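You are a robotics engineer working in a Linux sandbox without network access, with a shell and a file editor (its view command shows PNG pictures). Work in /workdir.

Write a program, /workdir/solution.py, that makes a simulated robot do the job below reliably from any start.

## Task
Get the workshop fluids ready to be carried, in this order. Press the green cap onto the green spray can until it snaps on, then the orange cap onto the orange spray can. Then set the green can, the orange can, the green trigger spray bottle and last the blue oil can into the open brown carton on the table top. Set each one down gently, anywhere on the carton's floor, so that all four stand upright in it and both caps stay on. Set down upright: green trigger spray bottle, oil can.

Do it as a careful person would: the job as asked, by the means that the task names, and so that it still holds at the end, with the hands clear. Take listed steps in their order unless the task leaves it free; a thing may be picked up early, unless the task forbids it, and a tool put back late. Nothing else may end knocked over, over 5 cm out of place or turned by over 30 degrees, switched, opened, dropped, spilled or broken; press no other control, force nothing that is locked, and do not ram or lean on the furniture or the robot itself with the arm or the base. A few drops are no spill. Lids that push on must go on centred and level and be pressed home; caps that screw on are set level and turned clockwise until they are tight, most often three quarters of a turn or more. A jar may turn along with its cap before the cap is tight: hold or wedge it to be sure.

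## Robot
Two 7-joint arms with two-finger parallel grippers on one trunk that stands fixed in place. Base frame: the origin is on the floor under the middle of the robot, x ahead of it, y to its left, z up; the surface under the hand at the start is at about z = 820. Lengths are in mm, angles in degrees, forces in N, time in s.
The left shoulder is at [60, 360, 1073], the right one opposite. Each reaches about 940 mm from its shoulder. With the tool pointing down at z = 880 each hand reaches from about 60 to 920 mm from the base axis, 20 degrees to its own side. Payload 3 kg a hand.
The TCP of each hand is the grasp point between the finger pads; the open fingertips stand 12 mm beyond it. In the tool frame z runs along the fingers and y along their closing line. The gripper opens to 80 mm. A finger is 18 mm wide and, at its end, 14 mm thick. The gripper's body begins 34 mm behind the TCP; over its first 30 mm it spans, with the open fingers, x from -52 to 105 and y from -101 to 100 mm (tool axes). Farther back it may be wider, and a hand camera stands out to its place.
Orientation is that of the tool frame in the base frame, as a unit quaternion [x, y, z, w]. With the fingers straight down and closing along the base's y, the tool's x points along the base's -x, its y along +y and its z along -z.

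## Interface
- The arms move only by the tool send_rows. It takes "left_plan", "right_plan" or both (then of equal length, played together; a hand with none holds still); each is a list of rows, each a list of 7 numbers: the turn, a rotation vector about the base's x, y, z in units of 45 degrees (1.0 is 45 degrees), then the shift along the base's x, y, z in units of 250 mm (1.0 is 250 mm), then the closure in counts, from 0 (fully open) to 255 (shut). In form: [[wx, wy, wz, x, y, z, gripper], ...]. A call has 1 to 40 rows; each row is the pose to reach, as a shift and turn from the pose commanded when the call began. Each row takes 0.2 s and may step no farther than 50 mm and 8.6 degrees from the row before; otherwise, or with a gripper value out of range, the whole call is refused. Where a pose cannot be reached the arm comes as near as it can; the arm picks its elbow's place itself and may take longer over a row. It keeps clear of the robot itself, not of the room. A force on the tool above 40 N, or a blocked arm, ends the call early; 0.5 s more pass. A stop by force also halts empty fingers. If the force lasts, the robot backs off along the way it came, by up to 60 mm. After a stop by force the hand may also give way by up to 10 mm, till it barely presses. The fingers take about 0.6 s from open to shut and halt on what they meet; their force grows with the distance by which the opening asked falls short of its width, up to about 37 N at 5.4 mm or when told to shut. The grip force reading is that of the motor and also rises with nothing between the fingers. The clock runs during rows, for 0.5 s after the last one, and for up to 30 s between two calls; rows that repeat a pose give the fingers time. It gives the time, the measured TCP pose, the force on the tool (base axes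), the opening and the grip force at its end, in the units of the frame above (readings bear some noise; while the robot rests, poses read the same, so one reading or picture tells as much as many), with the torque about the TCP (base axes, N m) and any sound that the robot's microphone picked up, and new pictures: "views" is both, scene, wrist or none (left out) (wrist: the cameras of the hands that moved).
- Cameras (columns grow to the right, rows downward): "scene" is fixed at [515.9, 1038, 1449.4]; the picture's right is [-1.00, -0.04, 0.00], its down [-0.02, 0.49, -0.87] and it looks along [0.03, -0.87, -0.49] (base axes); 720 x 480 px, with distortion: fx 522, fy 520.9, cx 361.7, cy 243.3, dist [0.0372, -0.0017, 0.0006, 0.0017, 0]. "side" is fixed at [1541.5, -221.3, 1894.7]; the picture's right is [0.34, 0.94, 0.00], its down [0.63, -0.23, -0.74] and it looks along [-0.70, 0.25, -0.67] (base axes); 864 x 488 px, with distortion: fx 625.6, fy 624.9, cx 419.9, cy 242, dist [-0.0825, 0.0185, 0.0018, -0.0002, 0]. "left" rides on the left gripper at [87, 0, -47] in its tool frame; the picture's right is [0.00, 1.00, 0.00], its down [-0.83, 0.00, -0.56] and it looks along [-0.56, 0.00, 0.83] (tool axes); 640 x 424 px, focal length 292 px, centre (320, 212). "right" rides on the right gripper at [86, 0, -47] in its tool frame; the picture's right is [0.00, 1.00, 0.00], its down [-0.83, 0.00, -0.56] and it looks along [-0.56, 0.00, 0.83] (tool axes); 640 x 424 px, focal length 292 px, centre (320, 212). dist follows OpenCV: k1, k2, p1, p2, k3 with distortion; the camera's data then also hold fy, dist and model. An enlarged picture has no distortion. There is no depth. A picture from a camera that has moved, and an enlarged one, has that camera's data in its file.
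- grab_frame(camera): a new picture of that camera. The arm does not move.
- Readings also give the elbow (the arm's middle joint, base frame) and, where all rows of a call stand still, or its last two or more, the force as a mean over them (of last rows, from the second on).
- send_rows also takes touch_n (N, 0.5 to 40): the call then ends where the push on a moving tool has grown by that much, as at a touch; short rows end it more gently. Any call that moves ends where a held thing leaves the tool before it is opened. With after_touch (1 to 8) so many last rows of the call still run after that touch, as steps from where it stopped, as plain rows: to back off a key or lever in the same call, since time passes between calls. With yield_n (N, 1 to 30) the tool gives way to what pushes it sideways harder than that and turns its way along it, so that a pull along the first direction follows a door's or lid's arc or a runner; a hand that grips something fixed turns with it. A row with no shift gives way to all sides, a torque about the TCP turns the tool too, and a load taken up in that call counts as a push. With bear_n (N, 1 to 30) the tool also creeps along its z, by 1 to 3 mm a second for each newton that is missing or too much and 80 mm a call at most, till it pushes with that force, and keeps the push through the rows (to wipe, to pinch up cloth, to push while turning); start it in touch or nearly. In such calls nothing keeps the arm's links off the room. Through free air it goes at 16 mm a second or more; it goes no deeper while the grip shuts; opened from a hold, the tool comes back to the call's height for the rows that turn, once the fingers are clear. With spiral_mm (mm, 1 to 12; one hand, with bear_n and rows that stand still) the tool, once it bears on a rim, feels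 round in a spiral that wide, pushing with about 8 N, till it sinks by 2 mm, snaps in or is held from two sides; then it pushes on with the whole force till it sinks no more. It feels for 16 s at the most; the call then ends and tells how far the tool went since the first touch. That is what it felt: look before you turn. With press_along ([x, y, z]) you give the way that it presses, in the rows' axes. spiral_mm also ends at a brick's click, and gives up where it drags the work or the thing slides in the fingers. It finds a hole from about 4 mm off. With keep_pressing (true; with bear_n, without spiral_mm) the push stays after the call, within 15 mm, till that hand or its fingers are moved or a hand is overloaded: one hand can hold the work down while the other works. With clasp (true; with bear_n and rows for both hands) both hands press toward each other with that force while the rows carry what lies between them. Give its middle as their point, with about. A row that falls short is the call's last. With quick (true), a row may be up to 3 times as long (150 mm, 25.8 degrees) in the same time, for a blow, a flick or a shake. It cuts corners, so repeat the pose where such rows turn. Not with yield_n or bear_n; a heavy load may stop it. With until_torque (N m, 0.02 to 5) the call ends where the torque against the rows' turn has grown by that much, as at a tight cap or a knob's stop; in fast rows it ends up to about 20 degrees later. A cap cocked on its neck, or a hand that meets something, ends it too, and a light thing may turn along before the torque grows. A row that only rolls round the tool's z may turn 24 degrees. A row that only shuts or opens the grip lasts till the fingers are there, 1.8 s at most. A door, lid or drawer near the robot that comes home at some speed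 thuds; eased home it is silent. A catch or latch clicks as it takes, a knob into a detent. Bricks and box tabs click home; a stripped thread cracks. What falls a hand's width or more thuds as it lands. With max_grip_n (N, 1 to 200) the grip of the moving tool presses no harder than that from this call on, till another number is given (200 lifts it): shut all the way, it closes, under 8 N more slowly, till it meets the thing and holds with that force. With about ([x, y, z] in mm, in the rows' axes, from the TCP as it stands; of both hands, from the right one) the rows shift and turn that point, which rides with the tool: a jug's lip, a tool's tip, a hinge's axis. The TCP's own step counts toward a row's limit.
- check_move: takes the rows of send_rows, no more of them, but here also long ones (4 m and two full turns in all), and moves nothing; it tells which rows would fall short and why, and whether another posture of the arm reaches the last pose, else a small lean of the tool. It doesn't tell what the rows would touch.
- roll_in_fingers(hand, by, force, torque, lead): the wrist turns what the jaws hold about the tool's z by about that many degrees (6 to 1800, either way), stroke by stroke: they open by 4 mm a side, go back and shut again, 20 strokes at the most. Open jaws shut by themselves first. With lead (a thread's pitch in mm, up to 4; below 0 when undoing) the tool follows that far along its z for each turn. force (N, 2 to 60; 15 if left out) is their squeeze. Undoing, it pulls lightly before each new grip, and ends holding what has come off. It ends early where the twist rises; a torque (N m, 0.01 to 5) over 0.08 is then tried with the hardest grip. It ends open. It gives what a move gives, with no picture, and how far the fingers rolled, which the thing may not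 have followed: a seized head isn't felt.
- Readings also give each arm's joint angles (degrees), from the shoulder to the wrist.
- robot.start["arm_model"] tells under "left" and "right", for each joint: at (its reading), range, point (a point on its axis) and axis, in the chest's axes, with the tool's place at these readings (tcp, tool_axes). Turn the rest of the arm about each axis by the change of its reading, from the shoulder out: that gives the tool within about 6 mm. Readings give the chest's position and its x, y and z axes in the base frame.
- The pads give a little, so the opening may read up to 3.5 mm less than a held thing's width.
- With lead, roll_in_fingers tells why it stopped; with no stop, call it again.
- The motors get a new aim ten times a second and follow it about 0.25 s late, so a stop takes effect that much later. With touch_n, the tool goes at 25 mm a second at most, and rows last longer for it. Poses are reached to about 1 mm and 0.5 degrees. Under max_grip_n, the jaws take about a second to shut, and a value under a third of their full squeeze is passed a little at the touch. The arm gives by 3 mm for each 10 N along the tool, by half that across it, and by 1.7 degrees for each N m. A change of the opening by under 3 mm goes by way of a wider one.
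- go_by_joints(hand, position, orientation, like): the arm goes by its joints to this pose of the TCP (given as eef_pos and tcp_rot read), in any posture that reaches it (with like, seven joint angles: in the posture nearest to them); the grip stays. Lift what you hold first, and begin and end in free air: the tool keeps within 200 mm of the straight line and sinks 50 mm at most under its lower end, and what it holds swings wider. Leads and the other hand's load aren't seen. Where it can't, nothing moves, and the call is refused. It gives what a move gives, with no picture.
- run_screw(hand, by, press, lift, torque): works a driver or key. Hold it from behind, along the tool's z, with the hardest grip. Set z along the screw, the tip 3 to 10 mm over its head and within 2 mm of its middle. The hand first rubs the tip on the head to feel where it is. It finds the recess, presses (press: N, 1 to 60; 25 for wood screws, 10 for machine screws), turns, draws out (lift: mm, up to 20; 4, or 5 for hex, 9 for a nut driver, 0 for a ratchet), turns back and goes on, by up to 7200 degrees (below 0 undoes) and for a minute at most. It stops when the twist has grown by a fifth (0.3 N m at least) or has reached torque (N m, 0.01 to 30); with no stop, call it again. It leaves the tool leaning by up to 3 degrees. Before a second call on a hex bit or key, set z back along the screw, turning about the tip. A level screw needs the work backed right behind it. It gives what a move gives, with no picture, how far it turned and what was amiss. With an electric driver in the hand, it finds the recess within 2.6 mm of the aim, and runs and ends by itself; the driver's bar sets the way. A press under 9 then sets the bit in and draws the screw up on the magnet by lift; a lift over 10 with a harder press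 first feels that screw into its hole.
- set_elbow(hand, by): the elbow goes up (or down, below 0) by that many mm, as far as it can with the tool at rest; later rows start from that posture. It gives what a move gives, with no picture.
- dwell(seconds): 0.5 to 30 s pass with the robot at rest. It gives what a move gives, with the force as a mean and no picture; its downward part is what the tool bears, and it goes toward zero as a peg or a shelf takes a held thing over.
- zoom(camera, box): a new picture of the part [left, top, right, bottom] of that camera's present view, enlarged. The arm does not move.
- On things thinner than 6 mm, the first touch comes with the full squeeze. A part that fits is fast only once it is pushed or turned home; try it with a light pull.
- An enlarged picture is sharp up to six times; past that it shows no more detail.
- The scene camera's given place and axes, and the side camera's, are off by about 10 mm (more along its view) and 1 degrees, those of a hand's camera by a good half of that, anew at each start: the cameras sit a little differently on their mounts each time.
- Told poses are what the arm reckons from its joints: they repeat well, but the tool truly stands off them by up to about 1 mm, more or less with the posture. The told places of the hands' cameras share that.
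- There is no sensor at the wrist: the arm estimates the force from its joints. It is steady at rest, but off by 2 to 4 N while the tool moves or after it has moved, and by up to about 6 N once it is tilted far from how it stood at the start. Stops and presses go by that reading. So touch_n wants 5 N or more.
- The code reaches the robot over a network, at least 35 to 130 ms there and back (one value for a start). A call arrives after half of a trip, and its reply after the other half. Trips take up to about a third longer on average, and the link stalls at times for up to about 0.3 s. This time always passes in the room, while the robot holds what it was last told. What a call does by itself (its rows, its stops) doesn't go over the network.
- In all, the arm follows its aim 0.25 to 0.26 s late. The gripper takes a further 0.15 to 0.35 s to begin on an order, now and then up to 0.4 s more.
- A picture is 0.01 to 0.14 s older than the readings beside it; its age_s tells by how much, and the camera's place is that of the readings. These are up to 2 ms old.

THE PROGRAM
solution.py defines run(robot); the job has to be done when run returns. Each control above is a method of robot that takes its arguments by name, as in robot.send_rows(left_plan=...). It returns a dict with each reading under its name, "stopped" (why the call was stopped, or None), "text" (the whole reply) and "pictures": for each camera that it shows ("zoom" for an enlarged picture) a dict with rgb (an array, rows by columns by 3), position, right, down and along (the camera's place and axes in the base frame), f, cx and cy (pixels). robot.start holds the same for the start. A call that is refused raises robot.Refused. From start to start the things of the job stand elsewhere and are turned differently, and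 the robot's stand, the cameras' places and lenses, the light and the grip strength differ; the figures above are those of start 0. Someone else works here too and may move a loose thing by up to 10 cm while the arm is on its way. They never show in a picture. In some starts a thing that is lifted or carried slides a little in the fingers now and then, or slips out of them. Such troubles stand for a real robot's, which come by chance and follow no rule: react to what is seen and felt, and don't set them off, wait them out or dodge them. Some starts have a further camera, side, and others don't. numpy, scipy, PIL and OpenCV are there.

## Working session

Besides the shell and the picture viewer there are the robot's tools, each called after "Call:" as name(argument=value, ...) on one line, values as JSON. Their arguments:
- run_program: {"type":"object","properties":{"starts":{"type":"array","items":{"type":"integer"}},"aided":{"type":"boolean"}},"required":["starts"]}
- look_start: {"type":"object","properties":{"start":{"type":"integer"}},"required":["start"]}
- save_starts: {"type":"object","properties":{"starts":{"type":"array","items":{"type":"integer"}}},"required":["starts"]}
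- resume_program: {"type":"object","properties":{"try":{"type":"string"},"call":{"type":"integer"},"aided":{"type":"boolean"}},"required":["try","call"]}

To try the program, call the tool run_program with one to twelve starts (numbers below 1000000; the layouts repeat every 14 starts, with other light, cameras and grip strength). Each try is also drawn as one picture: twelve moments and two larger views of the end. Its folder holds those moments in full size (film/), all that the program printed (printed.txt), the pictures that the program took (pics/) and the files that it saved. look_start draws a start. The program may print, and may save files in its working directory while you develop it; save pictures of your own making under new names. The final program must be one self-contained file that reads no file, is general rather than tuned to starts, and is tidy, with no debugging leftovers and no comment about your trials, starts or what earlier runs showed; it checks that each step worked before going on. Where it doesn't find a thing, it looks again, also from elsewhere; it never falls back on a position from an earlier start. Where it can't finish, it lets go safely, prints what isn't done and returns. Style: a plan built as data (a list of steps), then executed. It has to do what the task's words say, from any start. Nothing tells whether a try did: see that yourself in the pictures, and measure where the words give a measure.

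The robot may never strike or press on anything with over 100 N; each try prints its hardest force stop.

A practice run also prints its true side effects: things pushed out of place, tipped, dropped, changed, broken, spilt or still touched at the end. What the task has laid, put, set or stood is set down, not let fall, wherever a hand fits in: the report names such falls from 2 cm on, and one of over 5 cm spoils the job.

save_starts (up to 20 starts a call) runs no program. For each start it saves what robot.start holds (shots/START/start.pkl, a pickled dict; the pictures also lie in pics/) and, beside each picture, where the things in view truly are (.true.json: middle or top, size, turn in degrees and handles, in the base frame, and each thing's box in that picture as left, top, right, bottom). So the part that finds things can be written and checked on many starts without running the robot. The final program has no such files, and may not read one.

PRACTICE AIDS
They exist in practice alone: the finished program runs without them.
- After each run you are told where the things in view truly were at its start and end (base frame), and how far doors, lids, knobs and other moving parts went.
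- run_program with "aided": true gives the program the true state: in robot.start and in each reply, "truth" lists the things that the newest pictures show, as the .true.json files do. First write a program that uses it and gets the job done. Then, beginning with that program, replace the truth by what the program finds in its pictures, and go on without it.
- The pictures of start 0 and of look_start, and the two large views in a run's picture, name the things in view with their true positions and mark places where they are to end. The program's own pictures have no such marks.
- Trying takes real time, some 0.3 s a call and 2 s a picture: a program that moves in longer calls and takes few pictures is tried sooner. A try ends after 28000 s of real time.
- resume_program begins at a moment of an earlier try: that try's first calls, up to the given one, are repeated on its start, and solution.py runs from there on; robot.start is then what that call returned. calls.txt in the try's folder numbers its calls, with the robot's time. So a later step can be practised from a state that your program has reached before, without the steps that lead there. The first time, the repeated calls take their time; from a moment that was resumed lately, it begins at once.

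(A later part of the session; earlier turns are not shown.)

```bash
cd /workdir; cat parts/p3_arm.py parts/p4_plan.py
```

```text
# ---------------------------------------------------------------- the arms

# Balls that cover the wrist and the forearm, which bows out to one side: the share of the way
# from the wrist to the elbow, and the offset to that side.
FOREARM = [(0, 15), (0, 85), (0.2, 30), (0.2, 75), (0.4, 40), (0.6, 0)]
FOREARM_RADIUS = 70.0


def hand_solids(opening):
    """The fingers, the gripper's body, its camera and the wrist, in the tool frame."""
    half = opening / 2
    solids = [solid((-24, 24), (-102, 102), (-62, -34), 12), solid((-31, 31), (-103, 103), (-112, -62), 15),
              solid((-53, 110), (-19, 19), (-100, -43)), solid((-44, 44), (-104, 104), (-152, -108), 35),
              drum(48, -260, -150)]
    for side in (1, -1):
        solids.append(solid((-10, 10), sorted((side * half, side * (half + 16))), (-12, 12)))
        solids.append(solid((-11, 11), sorted((side * half, side * (half + 27))), (-34, -12)))
    return solids


class Kinematics:
    """Judges tool poses by the posture that one arm needs for them, with its elbow up."""

    def __init__(self, start, hand):
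        model = start["arm_model"][hand]
        point, axis = np.array(model["point"]), np.array(model["axis"])
        self.side = SIDES[hand]
        self.shoulder = start["chest position"] + point[1] @ np.array(start["chest axes"])
        self.upper = np.linalg.norm(point[3] - point[1])
        self.fore = np.linalg.norm(point[4] - point[3])
        self.skew = np.arccos(abs(dot(unit(point[4] - point[3]), axis[4])))
        self.offset = np.linalg.norm(np.cross(model["tcp"] - point[5], axis[6]))
        self.length = abs(dot(model["tcp"] - point[5], axis[6]))
        self.roll_range = model["range"][6]

    def heading(self, place):
        d = np.asarray(place)[..., :2] - self.shoulder[:2]
        return np.degrees(np.arctan2(d[..., 1], d[..., 0]))

    def posture(self, poses):
        """Balls that cover the wrist and forearm, the arm's stretch and the three wrist angles."""
        poses = np.asarray(poses, float)
        axes = tool_axes(poses)
        along = axes[..., 2]
        flange = poses[..., :3] - self.length * along
        forearm = unit((flange - self.shoulder) * [1, 1, 0])
        for _ in range(6):
            out = unit(forearm - dot(forearm, along)[..., None] * along)
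            wrist = flange - self.offset * out
            span = wrist - self.shoulder
            stretch = np.linalg.norm(span, axis=-1)
            ahead = unit(span * [1, 1, 0])
            cosine = (stretch ** 2 + self.fore ** 2 - self.upper ** 2) / (2 * stretch * self.fore)
            slope = (np.arcsin(span[..., 2] / stretch) - np.arccos(np.clip(cosine, -1, 1)))[..., None]
            elbow = wrist - self.fore * (ahead * np.cos(slope) + UP * np.sin(slope))
            forearm = ahead * np.cos(slope - self.skew) + UP * np.sin(slope - self.skew)
        bend = np.degrees(np.arccos(np.clip(dot(forearm, along), -1, 1)))
        hinge = unit(np.cross(forearm, along))
        twist = np.degrees(np.arccos(np.clip(dot(hinge, np.cross(UP, ahead)), -1, 1)))
        rough = poses[..., 3] - self.heading(poses)
        exact = np.degrees(np.arctan2(-dot(out, axes[..., 1]), -dot(out, axes[..., 0])))
        balls = np.stack([wrist + share * (elbow - wrist) - bulge * self.side * hinge
                          for share, bulge in FOREARM], -2)
        return balls, stretch, twist, bend, self.side * (rough + wrap(exact - rough))

    def strain(self, poses):
        """0 for a comfortable pose, growing toward the arm's limits and infinite beyond them."""
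        _, stretch, twist, bend, roll = self.posture(poses)
        room = np.stack([(self.upper + self.fore - 5 - stretch) / 60, (stretch - 265) / 80,
                         (bend - 14) / 25, (160 - bend) / 25, (110 - twist) / 50,
                         (roll - self.roll_range[0] - 10) / 30, (self.roll_range[1] - 10 - roll) / 30])
        return np.where((room > 0).all(0), (np.maximum(1 - room, 0) ** 2).sum(0), np.inf)

    def clearance(self, poses, opening, points):
        """The gap between the points and the hand, wrist and forearm in each pose."""
        poses = np.reshape(poses, (-1, 5))
        gaps = clearance(hand_solids(opening), poses[:, :3], tool_axes(poses), points)
        balls = self.posture(poses)[0]
        for i, j in np.argwhere(balls[..., 2] < np.max(points[:, 2], initial=0) + 110):
            gaps[i] = min(gaps[i], np.linalg.norm(points - balls[i, j], axis=1).min() - FOREARM_RADIUS)
        return gaps

# ---------------------------------------------------------------- motion planning

Option = namedtuple("Option", "cost hand grasp pose")
Stage = namedtuple("Stage", "options cells height clashes")

OPEN = 80.0
HOVER = 85.0
CARRY = CARTON_HEIGHT + 28
LEAST_GAP = 6.0
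WALL_GAP = 15.0
CLASH = 100.0
YAW_STEPS = np.arange(0, 360, 15)
HAND_CLOUD = solid_points(hand_solids(OPEN))


def crowding(gap):
    """The cost of a gap: nothing when it is wide, infinite when it is too narrow."""
    return np.where(gap >= LEAST_GAP, 3 * (np.maximum(30 - gap, 0) / 24) ** 2, np.inf)


def carried(load, poses):
    """The place and axes at each tool pose of a load, which is a thing given in the tool frame."""
    axes = tool_axes(poses)
    return poses[..., :3] + axes @ load.place, axes @ load.axes


def upright_grasp(load):
    """The grasp in which the load stands upright."""
    lean = np.degrees(np.arctan2(-load.axes[0, 2], -load.axes[2, 2]))
    upright = Thing(load.name, load.kind, *carried(load, np.array([0, 0, 0, 0, lean])))
    return Grasp(-upright.place[2], None if load.kind.round else -upright.yaw, lean)


def pose_over(load, foot, yaw):
    """The tool pose with this yaw that stands the load upright with its foot there."""
    pose = np.array([0, 0, 0, yaw, upright_grasp(load).lean])
    pose[:3] = foot - carried(load, pose)[0]
    return pose


def hand_points(pose):
    return pose[:3] + HAND_CLOUD @ tool_axes(pose).T


def standing_at(thing, option):
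    """The thing as it stands when the tool is at this option's pose."""
    return replace(thing, place=option.pose[:3] - option.grasp.height * UP,
                   axes=about_z(option.pose[3] - (option.grasp.yaw or 0)))


class FloorPlan:
    """Maps over the carton's floor that give the distance to the nearest of some points."""
    CELL = 4.0
    HALF = CARTON_HALF + 70

    def __init__(self, carton):
        self.carton = carton
        self.shape = tuple(np.int32(2 * self.HALF / self.CELL) + 1)

    def cells(self, points):
        return np.int32(np.round((self.carton.to_local(points)[..., :2] + self.HALF) / self.CELL))

    def distances(self, points):
        cells = self.cells(points)
        free = np.ones(self.shape, np.uint8)
        free[tuple(cells[((cells >= 0) & (cells < self.shape)).all(1)].T)] = 0
        return np.minimum(cv2.distanceTransform(free, cv2.DIST_L2, 5) * self.CELL, 99)


class Planner:
    """Chooses grasps, places in the carton and routes that the arms reach and that touch nothing."""

    def __init__(self, start):
        self.arms = {hand: Kinematics(start, hand) for hand in SIDES}
        self.bumps = []

    def reachable(self, hand, targets, lean, lift):
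        """The poses at these targets (x, y, z, yaw) that can be reached straight from above, with their costs."""
        arm = self.arms[hand]
        poses = np.array([(*target[:3], wrap(target[3]) + winding, lean)
                          for target in targets for winding in (-360, 0, 360)])
        costs = arm.strain(poses) + arm.strain(raised(poses, lift)) + abs(lean) / 60
        costs += np.abs(poses[:, 3] - arm.heading(poses)) / 500 + np.maximum(-arm.side * poses[:, 1], 0) / 300
        for bump in self.bumps:
            costs += 10 * (np.abs(poses - bump) < [25, 25, 25, 25, 10]).all(1)
        return poses[np.isfinite(costs)], costs[np.isfinite(costs)]

    def reaches(self, hand, grasp, thing, points, lift=CARRY, above=0.0):
        """Options for bringing the tool to a thing in this grasp, the best first."""
        yaws = YAW_STEPS if grasp.yaw is None else [thing.yaw + grasp.yaw]
        place = thing.place + (above + grasp.height) * UP
        poses, costs = self.reachable(hand, [(*place, yaw) for yaw in yaws], grasp.lean, lift)
        if not len(poses) or hand_points(poses[0])[:, 2].min() < TABLE + 12:
            return []
        costs = costs + crowding(self.arms[hand].clearance(poses, OPEN, points))
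        return [Option(costs[i], hand, grasp, poses[i]) for i in np.argsort(costs) if np.isfinite(costs[i])]

    def picks(self, thing, points):
        """The best option for each hand and grasp that can take the thing."""
        found = (self.reaches(hand, grasp, thing, points) for hand in SIDES for grasp in thing.kind.grasps)
        return [options[0] for options in found if options]

    def presses(self, hand, grasp, can, points):
        return self.reaches(hand, grasp, can, points, HOVER, CAP_SEAT)

    def stands(self, hand, grasp, thing, points):
        """Options for standing a thing down where it is given, turned in any way."""
        options = []
        for turn in [0] if grasp.yaw is None else YAW_STEPS[::2]:
            there = replace(thing, axes=about_z(turn))
            cost = crowding(clearance(thing.kind.solids, there.place, there.axes, points)[0])
            if np.isfinite(cost):
                options += [option._replace(cost=option.cost + cost)
                            for option in self.reaches(hand, grasp, there, points, HOVER)[:1]]
        return options

    def cap_picks(self, cap, can, others):
        """Options for taking a cap so that the same hand can then press it on, the best first."""
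        options, around_can = [], obstacles(others)
        for pick in self.picks(cap, obstacles(others + [can])):
            for press in self.presses(pick.hand, pick.grasp, can, around_can)[:1]:
                options.append(pick._replace(cost=pick.cost + press.cost + abs(pick.grasp.lean) / 40))
        return sorted(options, key=lambda option: option.cost)

    def spots(self, thing, picks, carton, standing):
        """The best option for each place and turn in which the thing can be stood in the carton."""
        room = CARTON_HALF - CARTON_WALL
        cloud = thing.kind.cloud
        grid = np.array(list(itertools.product(np.linspace(0, 1, 9), np.linspace(0, 1, 3))))
        feet = {}
        for turn in YAW_STEPS:
            turned = (cloud @ about_z(turn if thing.kind.grasps[0].yaw is not None else 0).T)
            low = turned[turned[:, 2] < CARTON_HEIGHT + 10, :2]
            first, last = WALL_GAP - room - low.min(0), room - WALL_GAP - low.max(0)
            spots = first + grid * (last - first)
            feet[turn] = carton.to_base(np.c_[spots, np.full(len(spots), CARTON_WALL)])
        options = []
        for pick in picks:
            targets = [(*foot + pick.grasp.height * UP, carton.yaw + turn + (pick.grasp.yaw or 0))
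                       for turn in YAW_STEPS for foot in feet[turn]]
            options += [Option(pick.cost + cost, pick.hand, pick.grasp, pose)
                        for pose, cost in zip(*self.reachable(pick.hand, targets, pick.grasp.lean, CARRY))]

        contents, everything = obstacles(standing), obstacles(standing + [carton])
        best, squeeze = {}, {}
        for option in sorted(options, key=lambda option: option.cost):
            there = standing_at(thing, option)
            key = (*there.place.round(), 0 if option.grasp.yaw is None else round(there.yaw - carton.yaw) % 360)
            if key not in squeeze:
                overhang = (np.abs(carton.to_local(there.to_base(cloud))[:, :2]) - room).max()
                gap = clearance(thing.kind.solids, there.place, there.axes, contents)[0]
                squeeze[key] = float(crowding(gap - 2)) + max(overhang, 0) / 25
            cost, to_beat = option.cost + squeeze[key], best[key].cost if key in best else np.inf
            if cost < to_beat - 0.1:
                cost += crowding(self.arms[option.hand].clearance(option.pose, OPEN, everything)[0])
                if cost < to_beat:
                    best[key] = option._replace(cost=cost)
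        return list(best.values())

    def layouts(self, things, picks, carton, standing):
        """Options for the first of these things that leave room for the later ones, the best first.

        A later thing claims the room that it and the hand need at its spot and where it is taken from.
        A beam search chooses spots for all, so that the earlier things stand clear of those claims.
        """
        plan, stages = FloorPlan(carton), []
        for thing, its_picks in zip(things, picks):
            options = sorted(self.spots(thing, its_picks, carton, standing), key=lambda option: option.cost)
            if not options:
                if not stages:
                    return []
                continue
            placed = [standing_at(thing, option) for option in options]
            clashes = [np.empty((len(stage.options), len(options)), np.float32) for stage in stages]
            top = TABLE + 10 + max((stage.height for stage in stages), default=0)
            at_pick = {pick[1:3]: hand_points(pick.pose) for pick in its_picks}
            for i, (there, option) in enumerate(zip(placed, options) if stages else ()):
                points = np.concatenate([there.to_base(thing.kind.cloud), hand_points(option.pose),
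                                         at_pick[option[1:3]]])
                distances = plan.distances(points[points[:, 2] < top])
                for stage, clash in zip(stages, clashes):
                    clash[:, i] = np.minimum(crowding(distances[stage.cells].min(1) - 4), CLASH)
            for stage, clash in zip(stages, clashes):
                stage.clashes.append(clash)
            outline = cv2.convexHull(np.float32(thing.kind.cloud[:, :2]))[:, 0]
            outline = np.concatenate([np.c_[k * outline, np.zeros(len(outline))] for k in (1, 0.5)])
            cells = np.clip([plan.cells(there.to_base(outline)) for there in placed], 0, np.array(plan.shape) - 1)
            stages.append(Stage(options, (cells[..., 0], cells[..., 1]), thing.kind.cloud[:, 2].max(), []))

        beam = [(0.0, None, [np.float32([option.cost for option in stage.options]) for stage in stages])]
        for stage in stages:
            grown = []
            for total, first, (costs, *later) in beam:
                bounds = total + costs + sum((rest + clash).min(1) for rest, clash in zip(later, stage.clashes))
                for i in np.argsort(bounds)[:40 if first is None else 12]:
                    grown.append((bounds[i], total + costs[i], first or stage.options[i],
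                                  [rest + clash[i] for rest, clash in zip(later, stage.clashes)]))
            beam = [branch[1:] for branch in sorted(grown, key=lambda branch: branch[0])[:300]]
        return list({id(first): first for _, first, _ in beam}.values())

    def route(self, hand, start, goal, load, points):
        """Waypoints up from the start, across and down to the goal, or None if there is no free way."""
        arm = self.arms[hand]
        floor = TABLE + CARRY + (upright_grasp(load).height if load else 20)

        def gaps(poses):
            gap = arm.clearance(poses, load.kind.width if load else OPEN, points)
            if load:
                gap = np.minimum(gap, clearance(load.kind.solids, *carried(load, poses), points))
            return gap

        across = np.cross(UP, unit((goal[:3] - start[:3]) * [1, 1, 0]))
        inward = unit((arm.shoulder - (start[:3] + goal[:3]) / 2) * [1, 1, 0])
        detours = [0 * across] + [k * across for k in (70, -70, 150, -150)] + [k * inward for k in (90, 200)]
        routes = []
        for up, down, detour, crest, pivot in itertools.product(
                (0, 45, 95, 145), (0, 45, 95, 145), detours, (0, 70, 145), (False, True)):
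            first, last = raised(start, max(floor + up - start[2], 0)), raised(goal, max(floor + down - goal[2], 0))
            via = (first + last) / 2 + [*detour, 0, 0]
            via[2] = max(via[2], floor + crest)
            middle = [np.r_[via[:3], first[3:]], np.r_[via[:3], last[3:]]] if pivot else [via]
            way = np.array([start, first, *middle, last, goal])
            length = np.linalg.norm(np.diff(way[:, :3], axis=0), axis=1).sum()
            routes.append((length + 0.5 * way[:, 2].max() + 0.3 * np.linalg.norm(detour) + 120 * pivot, way))
        routes = {way.round().tobytes(): way for _, way in sorted(routes, key=lambda route: route[0])}.values()
        for wanted in (24, 12, LEAST_GAP):
            for way in routes:
                poses = sampled(way[1:-1], 22, 9)
                moved = np.linalg.norm(poses - start, axis=1) > 25
                if np.isfinite(arm.strain(poses[moved])).all() and all(
                        gaps(poses[k::4]).min(initial=99) >= wanted for k in (2, 0, 1, 3)):
                    return list(way[1:])
        return None
```

```bash
cd /workdir; cat parts/p5_camera.py parts/p6_find.py
```

```text
# ---------------------------------------------------------------- pictures

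CHANNEL_GAINS = np.float32([1.0, 1.4, 0.9])
NUDGE = 125.0    # how far someone else may move a thing


def finger_model(opening, tool):
    """The two fingers and their links, a little too large."""
    parts = []
    for side in (1, -1):
        tip = [(x, y, z) for x in (-11, 11) for y in (-3, 16) for z in (-18, 13)]
        link = [(x, y, z) for x in (-12, 13) for y, z in ((0, -2), (18, 4), (0, -50), (48, -50))]
        parts += [Part("robot", np.add(points, (0, opening / 2, 0)) * (1, side, 1)) for points in (tip, link)]
    return Thing("fingers", Kind(parts, hand_solids(opening)[-2:]), *tool)


def arm_model(arm, pose, elbow):
    """A whole arm, as it stands in the way of the other hand's camera."""
    hand = [pose[:3] + (box[:3] + box[3:6] * CORNERS) @ tool_axes(pose).T for box in hand_solids(OPEN)]
    links = [(np.reshape(balls, (-1, 1, 3)) + 80 * BALL).reshape(-1, 3)
             for balls in ([*arm.posture(pose)[0], elbow], [elbow, arm.shoulder])]
    return Thing("arm", Kind([Part("robot", points) for points in hand + links], [drum(1, 0, 1)]), 0 * UP, np.eye(3))


def sample(image, pixels):
    pixels = np.float32(pixels)
    return cv2.remap(image, pixels[..., 0], pixels[..., 1], cv2.INTER_LINEAR, borderMode=cv2.BORDER_REPLICATE)


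@dataclass
class Camera:
    """How a hand's camera is turned and shifted against its told place, and the tint that the bench has in it."""
    mount: np.ndarray = field(default_factory=lambda: np.zeros(6))
    bench: np.ndarray = field(default_factory=lambda: np.zeros(2))


class View:
    """One picture of a hand's camera. The blockers are the robot's own parts and what it holds."""

    def __init__(self, picture, camera, blockers):
        self.camera, self.blockers, self.rgb = camera, blockers, picture["rgb"]
        self.size = np.array(self.rgb.shape[1::-1])
        self.focal, self.middle = picture["f"], np.array([picture["cx"], picture["cy"]])
        axes = Rotation.from_matrix(np.transpose([picture["right"], picture["down"], picture["along"]]))
        self.told = np.array(picture["position"]), axes.as_matrix()
        self.remount(camera.mount)

    def remount(self, mount):
        place, axes = self.told
        self.eye = place + axes @ mount[3:6]
        self.axes = axes @ Rotation.from_rotvec(mount[:3], degrees=True).as_matrix()

    @cached_property
    def shades(self):
        """The logarithms of the brightness, of red over green and of blue over green."""
        red, green, blue = cv2.split(cv2.GaussianBlur(np.float32(self.rgb), (0, 0), 0.8))
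        return cv2.merge([np.log((red + green + blue) / 3 + 25),
                          np.log((red + 6) / (green + 6)), np.log((blue + 6) / (green + 6))])

    @cached_property
    def hues(self):
        """For each of the hues, how surely each pixel has it."""
        red, blue = cv2.split(self.shades[..., 1:] - np.float32(self.camera.bench))
        warmth, redness = 0.55 * red - 0.83 * blue, 0.83 * red + 0.55 * blue
        return {"green": ramp(redness, -0.15, -0.33) * ramp(red, -0.08, -0.22),
                "orange": ramp(red, 0.27, 0.40) * ramp(blue, 0.2, 0.05),
                "blue": ramp(blue, 0.50, 0.66) * ramp(red, 0, -0.1),
                "yellow": ramp(blue, -0.45, -0.7) * ramp(np.abs(red - 0.05), 0.33, 0.22),
                "grey": ramp(warmth, -0.12, -0.24) * ramp(np.abs(redness), 0.2, 0.1)}

    def depth(self, points):
        return (points - self.eye) @ self.axes[:, 2]

    def project(self, points):
        local = (points - self.eye) @ self.axes
        return self.middle + self.focal * local[..., :2] / np.maximum(local[..., 2:], 1)

    def rays(self, pixels):
        flat = (pixels - self.middle) / self.focal
        return unit(np.concatenate([flat, np.ones_like(flat[..., :1])], -1)) @ self.axes.T

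    def on_level(self, pixels, height):
        rays = self.rays(pixels)
        return self.eye + rays * (height - self.eye[2]) / rays[..., 2:]

    def shows(self, pixels, margin=2):
        return ((pixels > margin) & (pixels < self.size - 1 - margin)).all(-1)

    def first_hits(self, pixels, things):
        """For each pixel, the number of the part that it shows (-1 for none) and that part's distance."""
        rays = self.rays(pixels)
        depths = np.array([part.depths(thing.to_local(self.eye), rays @ thing.axes)
                           for thing in things for part in thing.kind.parts])
        nearest = depths.min(0)
        return np.where(np.isfinite(nearest), depths.argmin(0), -1), nearest

    def scene(self, thing, others):
        """The thing, followed by all that may hide it."""
        return [thing] + [other for other in (*self.blockers, *others) if other.name != thing.name]

    @cached_property
    def uncovered(self):
        """An image that is 0 where a blocker is seen, and 1 elsewhere."""
        image = np.ones(self.rgb.shape[:2], np.float32)
        for points in (blocker.to_base(part.points) for blocker in self.blockers for part in blocker.kind.parts):
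            pixels = np.int32(self.project(points[self.depth(points) > 15]))
            if len(pixels) > 2:
                cv2.fillConvexPoly(image, cv2.convexHull(pixels), 0)
        return image

    def level(self, image, corner, cell, size):
        """The image laid on a level grid with this corner, and where on that grid it can be trusted."""
        x, y, z = corner - self.eye
        lens = np.array([[self.focal, 0, self.middle[0]], [0, self.focal, self.middle[1]], [0, 0, 1]])
        matrix = lens @ self.axes.T @ [[cell, 0, x], [0, cell, y], [0, 0, z]]
        image, uncovered = (cv2.warpPerspective(source, matrix, size, flags=cv2.INTER_LINEAR | cv2.WARP_INVERSE_MAP)
                            for source in (image, self.uncovered))
        x, y = np.float32(x + cell * np.arange(size[0])), np.float32(y + cell * np.arange(size[1]))[:, None]
        ahead = x * self.axes[0, 2] + y * self.axes[1, 2] + z * self.axes[2, 2] > 0
        return image, (uncovered > 0.99) & ahead & (np.hypot(x, y) < -1.8 * z)


class Bench:
    """Level slices over the bench that tell what some views together see at each place."""
    CELL, MARGIN = 5.0, 48
    XS, YS = np.arange(150, 1080, CELL), np.arange(-780, 780, CELL)

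    def __init__(self, views):
        self.views, self.slices = views, {}

    @classmethod
    def lay(cls, view, image, height, fine):
        return view.level(image, np.array([cls.XS[0], cls.YS[0], height]), cls.CELL / fine,
                          (fine * len(cls.XS), fine * len(cls.YS)))

    def slice(self, channel, height):
        """The share of the views that see a hue there or, for "edges", the direction in which they see edges."""
        if (channel, height) not in self.slices:
            total, count = 0, 0.7
            for view in self.views:
                if channel == "edges":
                    image, seen = self.lay(view, view.shades * CHANNEL_GAINS, height, 3)
                    dx, dy = cv2.Sobel(image, -1, 1, 0), cv2.Sobel(image, -1, 0, 1)
                    xx, xy, yy = (cv2.transform(a * b, np.ones((1, 3))) for a, b in ((dx, dx), (dx, dy), (dy, dy)))
                    grain = cv2.GaussianBlur(cv2.merge([part / (xx + yy + 0.3) for part in (xx - yy, 2 * xy)]), (0, 0), 1.3)
                    value, seen = grain[::3, ::3] @ np.complex64([1, 1j]), seen[::3, ::3]
                else:
                    value, seen = self.lay(view, view.hues[channel], height, 1)
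                total, count = total + seen * value, count + np.float32(seen)
            self.slices[channel, height] = np.pad(total / count, self.MARGIN)
        return self.slices[channel, height]

    def scores(self, thing):
        """How well the thing's marks agree with the views for each shift of it along the bench."""
        total = np.zeros((len(self.YS), len(self.XS)), np.float32)
        for channel, point, weight, tangent in thing.kind.marks:
            x, y, z = thing.to_base(point)
            layer = 12
            if channel == "edges":
                layer, weight = 2, -weight * complex(*(thing.axes @ tangent)[:2]).conjugate() ** 2
            if z > TABLE:
                image = self.slice(channel, TABLE + layer * ((z - TABLE) // layer + 0.5))
                i, j = self.MARGIN + round(y / self.CELL), self.MARGIN + round(x / self.CELL)
                total += (weight * image[i:i + len(self.YS), j:j + len(self.XS)]).real
        return total

    def guesses(self, postures, count, near=None):
        """The likeliest places for a thing that is given in several postures at the origin."""
        scores = np.array([self.scores(posture) for posture in postures])
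        if near is not None:
            scores[:, np.hypot(self.XS - near[0], self.YS[:, None] - near[1]) > NUDGE] = -np.inf
        found = []
        for _ in range(count):
            k, i, j = np.unravel_index(scores.argmax(), scores.shape)
            found.append(replace(postures[k], place=postures[k].place + [self.XS[j], self.YS[i], 0]))
            alike = [np.trace(posture.axes.T @ postures[k].axes) > 2.7 for posture in postures]
            scores[alike, max(i - 8, 0):i + 9, max(j - 8, 0):j + 9] = -np.inf
        return found


def bench_matches(views, reach):
    """Pixels of two views that show the same spot of the bench's pattern, for each pair of views."""
    half, fine = 13, 3
    border, maps, matches = half + reach + 1, [], []
    for view in views:
        image, seen = Bench.lay(view, view.shades[..., 0], TABLE, fine)
        pattern = np.tanh((cv2.GaussianBlur(image, (0, 0), 0.7) - cv2.GaussianBlur(image, (0, 0), 4.5)) / 0.04)
        seen = cv2.erode(np.uint8(seen), np.ones((2 * half + 9,) * 2))
        maps.append((pattern, np.pad(seen[border:-border, border:-border], border)))
    for (i, (first, seen)), (j, (second, seen_too)) in itertools.combinations(enumerate(maps), 2):
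        corners = cv2.goodFeaturesToTrack(first, 300, 0.003, 15, mask=seen & seen_too, blockSize=13)
        pairs = []
        for x, y in [] if corners is None else np.int32(corners[:, 0]):
            patch, area = (image[y - r:y + r + 1, x - r:x + r + 1] for image, r in ((first, half), (second, half + reach)))
            likeness = cv2.matchTemplate(area, patch, cv2.TM_CCOEFF_NORMED)
            _, best, _, (u, v) = cv2.minMaxLoc(likeness)
            if best > 0.7 and 0 < min(u, v) and max(u, v) < 2 * reach:
                near = likeness[v - 1:v + 2, u - 1:u + 2]
                mixed = (near[0, 2] + near[2, 0] - near[0, 0] - near[2, 2]) / 4
                bend = [[2 * best - near[1, 0] - near[1, 2], mixed], [mixed, 2 * best - near[0, 1] - near[2, 1]]]
                if np.linalg.eigvalsh(bend)[0] > 0.02:
                    peak = np.linalg.solve(bend, [near[1, 2] - near[1, 0], near[2, 1] - near[0, 1]]) / 2
                    pairs.append([(x, y, 0), (x + u - reach + peak[0], y + v - reach + peak[1], 0)])
        if pairs:
            spots = np.array(pairs) * Bench.CELL / fine + [Bench.XS[0], Bench.YS[0], TABLE]
            matches.append((views[i], views[i].project(spots[:, 0]), views[j], views[j].project(spots[:, 1])))
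    return matches


def calibrate(camera, views):
    """Finds the bench's tint in this camera, and the mount with which its views agree on the bench's pattern."""
    tints = np.concatenate([view.shades[::6, ::6, 1:].reshape(-1, 2) for view in views])
    tints = tints[tints[:, 0] - tints[:, 1] > 0.3]
    camera.bench = np.median(tints, 0)
    for _ in range(8):
        camera.bench = tints[np.argsort(np.linalg.norm(tints - camera.bench, axis=1))[:len(tints) // 2]].mean(0)

    def misses(mount, matches):
        for view in views:
            view.remount(mount)
        errors = [0.3 * mount / [1, 1, 1, 10, 10, 10]]
        for first, pixels, second, other_pixels in matches:
            a, b = first.on_level(pixels, TABLE), second.on_level(other_pixels, TABLE)
            parallax = unit((a - first.eye) / (TABLE - first.eye[2]) - (b - second.eye) / (TABLE - second.eye[2]))
            errors += [dot(a - b, parallax), np.cross(a - b, parallax)[:, 2]]
        return np.concatenate(errors)

    for reach, scales in ((15, (5, 2, 1)), (4, (0.7, 0.4))):
        matches = bench_matches(views, reach)
        for scale in scales:
            camera.mount = least_squares(misses, camera.mount, loss="cauchy", f_scale=scale,
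                                         x_scale=[0.1, 0.1, 0.1, 1, 1, 1], args=(matches,)).x
        for view in views:
            view.remount(camera.mount)
# ---------------------------------------------------------------- finding things

# The merit is the share of the model's outline that lies on edges, less where its colours are wrong.
# The size counts the points of the outline that the views show.
Fit = namedtuple("Fit", "thing merit size")

FAINT_EDGE = 0.03


def silhouette(view, part, thing):
    """Points along the part's outline as the view sees it, and the outward normals in the picture."""
    corners = thing.to_base(part.points)
    depth = view.depth(corners)
    pixels = view.project(corners)
    if depth.min() < 10 or (pixels.max(0) < 0).any() or (pixels.min(0) > view.size).any():
        return np.empty((0, 3)), np.empty((0, 2))
    first = cv2.convexHull(np.float32(pixels), returnPoints=False)[:, 0]
    second = np.roll(first, -1)
    sides = pixels[second] - pixels[first]
    ends = np.r_[0, np.cumsum(np.linalg.norm(sides, axis=1))]
    spacing = max(3.5, min(part.radius, 60) / 12 * view.focal / depth.mean())
    along = np.arange(spacing / 2, ends[-1], spacing)
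    k = np.searchsorted(ends, along) - 1
    share = (along - ends[k]) / (ends[k + 1] - ends[k])
    near, far = (1 - share) / depth[first[k]], share / depth[second[k]]
    points = corners[first[k]] + (far / (near + far))[:, None] * (corners[second[k]] - corners[first[k]])
    return points, unit(sides[k])[:, ::-1] * [1, -1]


class Edges:
    """The visible outline of a thing's model in some views, and the edges that the pictures show across it."""

    def __init__(self, thing, views, others, reach):
        self.thing = thing
        self.offsets = np.arange(-reach, reach + 0.1, 0.5)
        found = [self.trace(view, others) for view in views]
        self.motion, self.pixel, self.strength = (np.concatenate(column) for column in zip(*found))

    def trace(self, view, others):
        thing, parts = self.thing, self.thing.kind.parts
        outlines = [silhouette(view, part, thing) for part in parts]
        points, normals = (np.concatenate(column) for column in zip(*outlines))
        owner = np.repeat(np.arange(len(parts)), [len(outline[0]) for outline in outlines])
        pixels = view.project(points)
        keep = view.shows(pixels, 4)
        if keep.any():
            scene = view.scene(thing, others)
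            colours = np.array([part.colour for one in scene for part in one.kind.parts] + [""])
            probes = pixels + np.array([-0.6, 1.5, 4])[:, None, None] * normals
            hits, distance = (column.reshape(3, -1) for column in view.first_hits(probes.reshape(-1, 2), scene))
            keep &= (hits[0] == owner) & ((colours[hits[1]] != colours[owner]) | (colours[owner] == "brown"))
            keep &= ((hits[1:] < len(parts)) | (distance[1:] > distance[0])).all(0)
        if not keep.any():
            return np.empty((0, 6)), np.empty(0), np.empty((0, len(self.offsets)))
        points, normals, owner, pixels = points[keep], normals[keep], owner[keep], pixels[keep]

        pixel = view.depth(points) / view.focal
        slant = dot(normals, pixels - view.middle) / view.focal
        across = np.c_[normals, -slant] @ view.axes.T
        motion = np.c_[across, np.cross(points - thing.middle, across) * np.pi / 180]

        line = pixels[:, None] + (self.offsets / pixel[:, None])[..., None] * normals[:, None]
        step = np.maximum(1, 0.4 / pixel)[:, None, None] * normals[:, None]
        side = step[..., ::-1] * [1, -1]
        patch = {(i, j): sample(view.shades, line + i * step + 1.5 * j * side) * CHANNEL_GAINS
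                 for i in (-1, 1) for j in (-1, 1)}
        over = ((patch[1, 1] + patch[1, -1] - patch[-1, 1] - patch[-1, -1]) ** 2).sum(-1) / 4
        beside = ((patch[1, 1] - patch[1, -1] + patch[-1, 1] - patch[-1, -1]) ** 2).sum(-1) / 4
        padded = np.pad(over, ((0, 0), (1, 1)), constant_values=np.inf)
        strength = over / (over + 2 * beside + (2 * FAINT_EDGE) ** 2)
        strength *= (over >= padded[:, :-2]) & (over > padded[:, 2:]) & view.shows(line)
        for hue in set(VIVID) & set(colours[owner]):
            rows = colours[owner] == hue
            within, without = (sample(view.hues[hue], line[rows] + k * step[rows]) for k in (-2.5, 2.5))
            strength[rows] *= 0.15 + 0.85 * ramp(within - without, 0, 0.6)
        return motion, pixel, strength

    def blur(self, slack):
        return np.hypot(slack, 0.6 * self.pixel)[:, None]

    def weights(self, step, slack):
        misses = self.offsets - (self.motion @ step)[:, None]
        return self.strength * np.exp(-0.5 * (misses / self.blur(slack)) ** 2)

    def support(self, step):
        """The share of the outline that lies on edges once the thing has made this step."""
        return float(self.weights(step, 1.2).max(1).mean())

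    def best_step(self, steps):
        """Of many steps, the one that lays most of the outline on edges."""
        near = np.maximum.reduce([np.roll(np.pad(self.strength, ((0, 0), (6, 6))), k, 1) * np.exp(-k * k / 24)
                                  for k in range(-5, 6)])
        rows = np.arange(len(near))[::len(near) // 700 + 1]
        cells = np.int32((np.float32(self.motion[rows] @ steps.T) - self.offsets[0]) * 2 + 6.5)
        return steps[near[rows[:, None], np.clip(cells, 0, near.shape[1] - 1)].sum(0).argmax()]

    def settle(self, step, freedom, slacks):
        """Draws the outline to the nearest edges by a mixture of the steps in `freedom`."""
        motion = self.motion @ freedom.T
        for slack in slacks:
            weights = self.weights(step, slack)
            total = weights.sum(1) + 1e-9
            trust = 0.1 * total / (total + 0.15) / self.blur(slack)[:, 0] ** 2
            step = np.linalg.solve(motion.T * trust @ motion + np.eye(len(freedom)),
                                   motion.T @ (trust * (weights @ self.offsets) / total)) @ freedom
        return step


def hues_seen(thing, views, others):
    """For each colour of the model and each hue, how surely the pixels that show that colour have that hue."""
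    corners = thing.to_base(np.concatenate([part.points for part in thing.kind.parts]))
    colours, values = [], []
    for view in views:
        pixels = np.clip(view.project(corners), 0, view.size - 1)
        pixels = np.linspace(pixels.min(0), pixels.max(0), 18)
        pixels = np.stack(np.meshgrid(*pixels.T), -1).reshape(-1, 2)
        hits = view.first_hits(pixels, view.scene(thing, others))[0]
        own = (hits >= 0) & (hits < len(thing.kind.parts))
        colours += [thing.kind.parts[k].colour for k in hits[own]]
        values.append([view.hues[hue][tuple(np.int32(pixels[own].round()).T[::-1])] for hue in HUES])
    values = np.concatenate(values, 1)
    return {colour: dict(zip(HUES, values[:, np.array(colours) == colour])) for colour in set(colours)}


def fit(thing, views, others, freedom):
    """Moves a thing till its outline lies on the edges, by up to each of the steps (shift, turn) in `freedom`."""
    freedom = np.array(freedom, float)
    arms = thing.to_base(thing.kind.cloud) - thing.middle
    reaches = [np.linalg.norm(step[:3] + np.cross(np.radians(step[3:]), arms), axis=1).max() for step in freedom]
    shares = [np.linspace(-1, 1, 2 * min(int(reach / 2), 6) + 1) if reach > 2 else [0] for reach in reaches[:3]]
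    steps = np.array(list(itertools.product(*shares))) @ freedom[:3]
    for span in (round(max(reaches)) + 4, 7, 5):
        edges = Edges(thing, views, others, span)
        if len(edges.pixel) < 12:
            return Fit(thing, 0.0, 0)
        step = edges.settle(edges.best_step(steps), freedom, (2, 1.5, 1.5, 1, 1, 0.7, 0.7))
        thing, steps = thing.moved(step), np.zeros((1, 6))
    vivid = [hues[colour] for colour, hues in hues_seen(thing, views, others).items() if colour in VIVID]
    coloured = ramp(np.concatenate(vivid).mean(), 0, 0.55) if vivid else 1
    return Fit(thing, edges.support(step) * coloured, len(edges.pixel))


def fit_resting(thing, views, others, reach):
    """Fits a thing that may have slid and turned on its support by about `reach`."""
    spin = np.degrees(reach / np.linalg.norm((thing.to_base(thing.kind.cloud) - thing.middle)[:, :2], axis=1).max())
    return fit(thing, views, others, np.diag([reach, reach, 0, 0, 0, spin])[[0, 1] if thing.is_round else [0, 1, 5]])


def fit_held(thing, view, others, tool):
    """Fits a thing that may have slid between the fingers, or swung about their closing line."""
    closing = tool[1][:, 1]
    down, ahead, across = (np.r_[shift, 0, 0, 0] for shift in (14 * UP, 6 * np.cross(closing, UP), 2 * closing))
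    swing = np.r_[np.cross(np.radians(9) * closing, thing.middle - tool[0]), 9 * closing]
    slid, swung = (fit(thing, [view], others, freedom)
                   for freedom in ([down, ahead, across], [down, ahead, swing, across]))
    return swung if swung.merit > slid.merit + 0.08 else slid


def postures(name, kind, upright):
    """The ways in which a thing may rest on the bench at the origin: upright, or else toppled."""
    turns = np.arange(0, 180, 2.5) if name == "carton" else np.arange(0, 360, 12)
    if upright:
        tilts = [np.eye(3)]
    elif kind.round:
        tilts = [about_y(90), about_y(180)]
    else:
        tilts = [about_y(90) @ about_z(roll) for roll in (90, -90)]
    corners, found = np.concatenate([part.points for part in kind.parts]), []
    for tilt in tilts:
        lowest = (corners @ tilt[2]).min()
        for turn in [0] if kind.round and abs(tilt[2, 2]) > 0.99 else turns:
            thing = Thing(name, kind, (TABLE - lowest) * UP, about_z(turn) @ tilt)
            found.append(replace(thing, place=thing.place - thing.middle * [1, 1, 0]))
    return found


def overlap(thing, others):
    """How deep the thing's model reaches into the others."""
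    points = thing.to_base(thing.kind.cloud)
    return max([-solid_distance(other.kind.solids, other.to_local(points)).min() for other in others], default=0)
```

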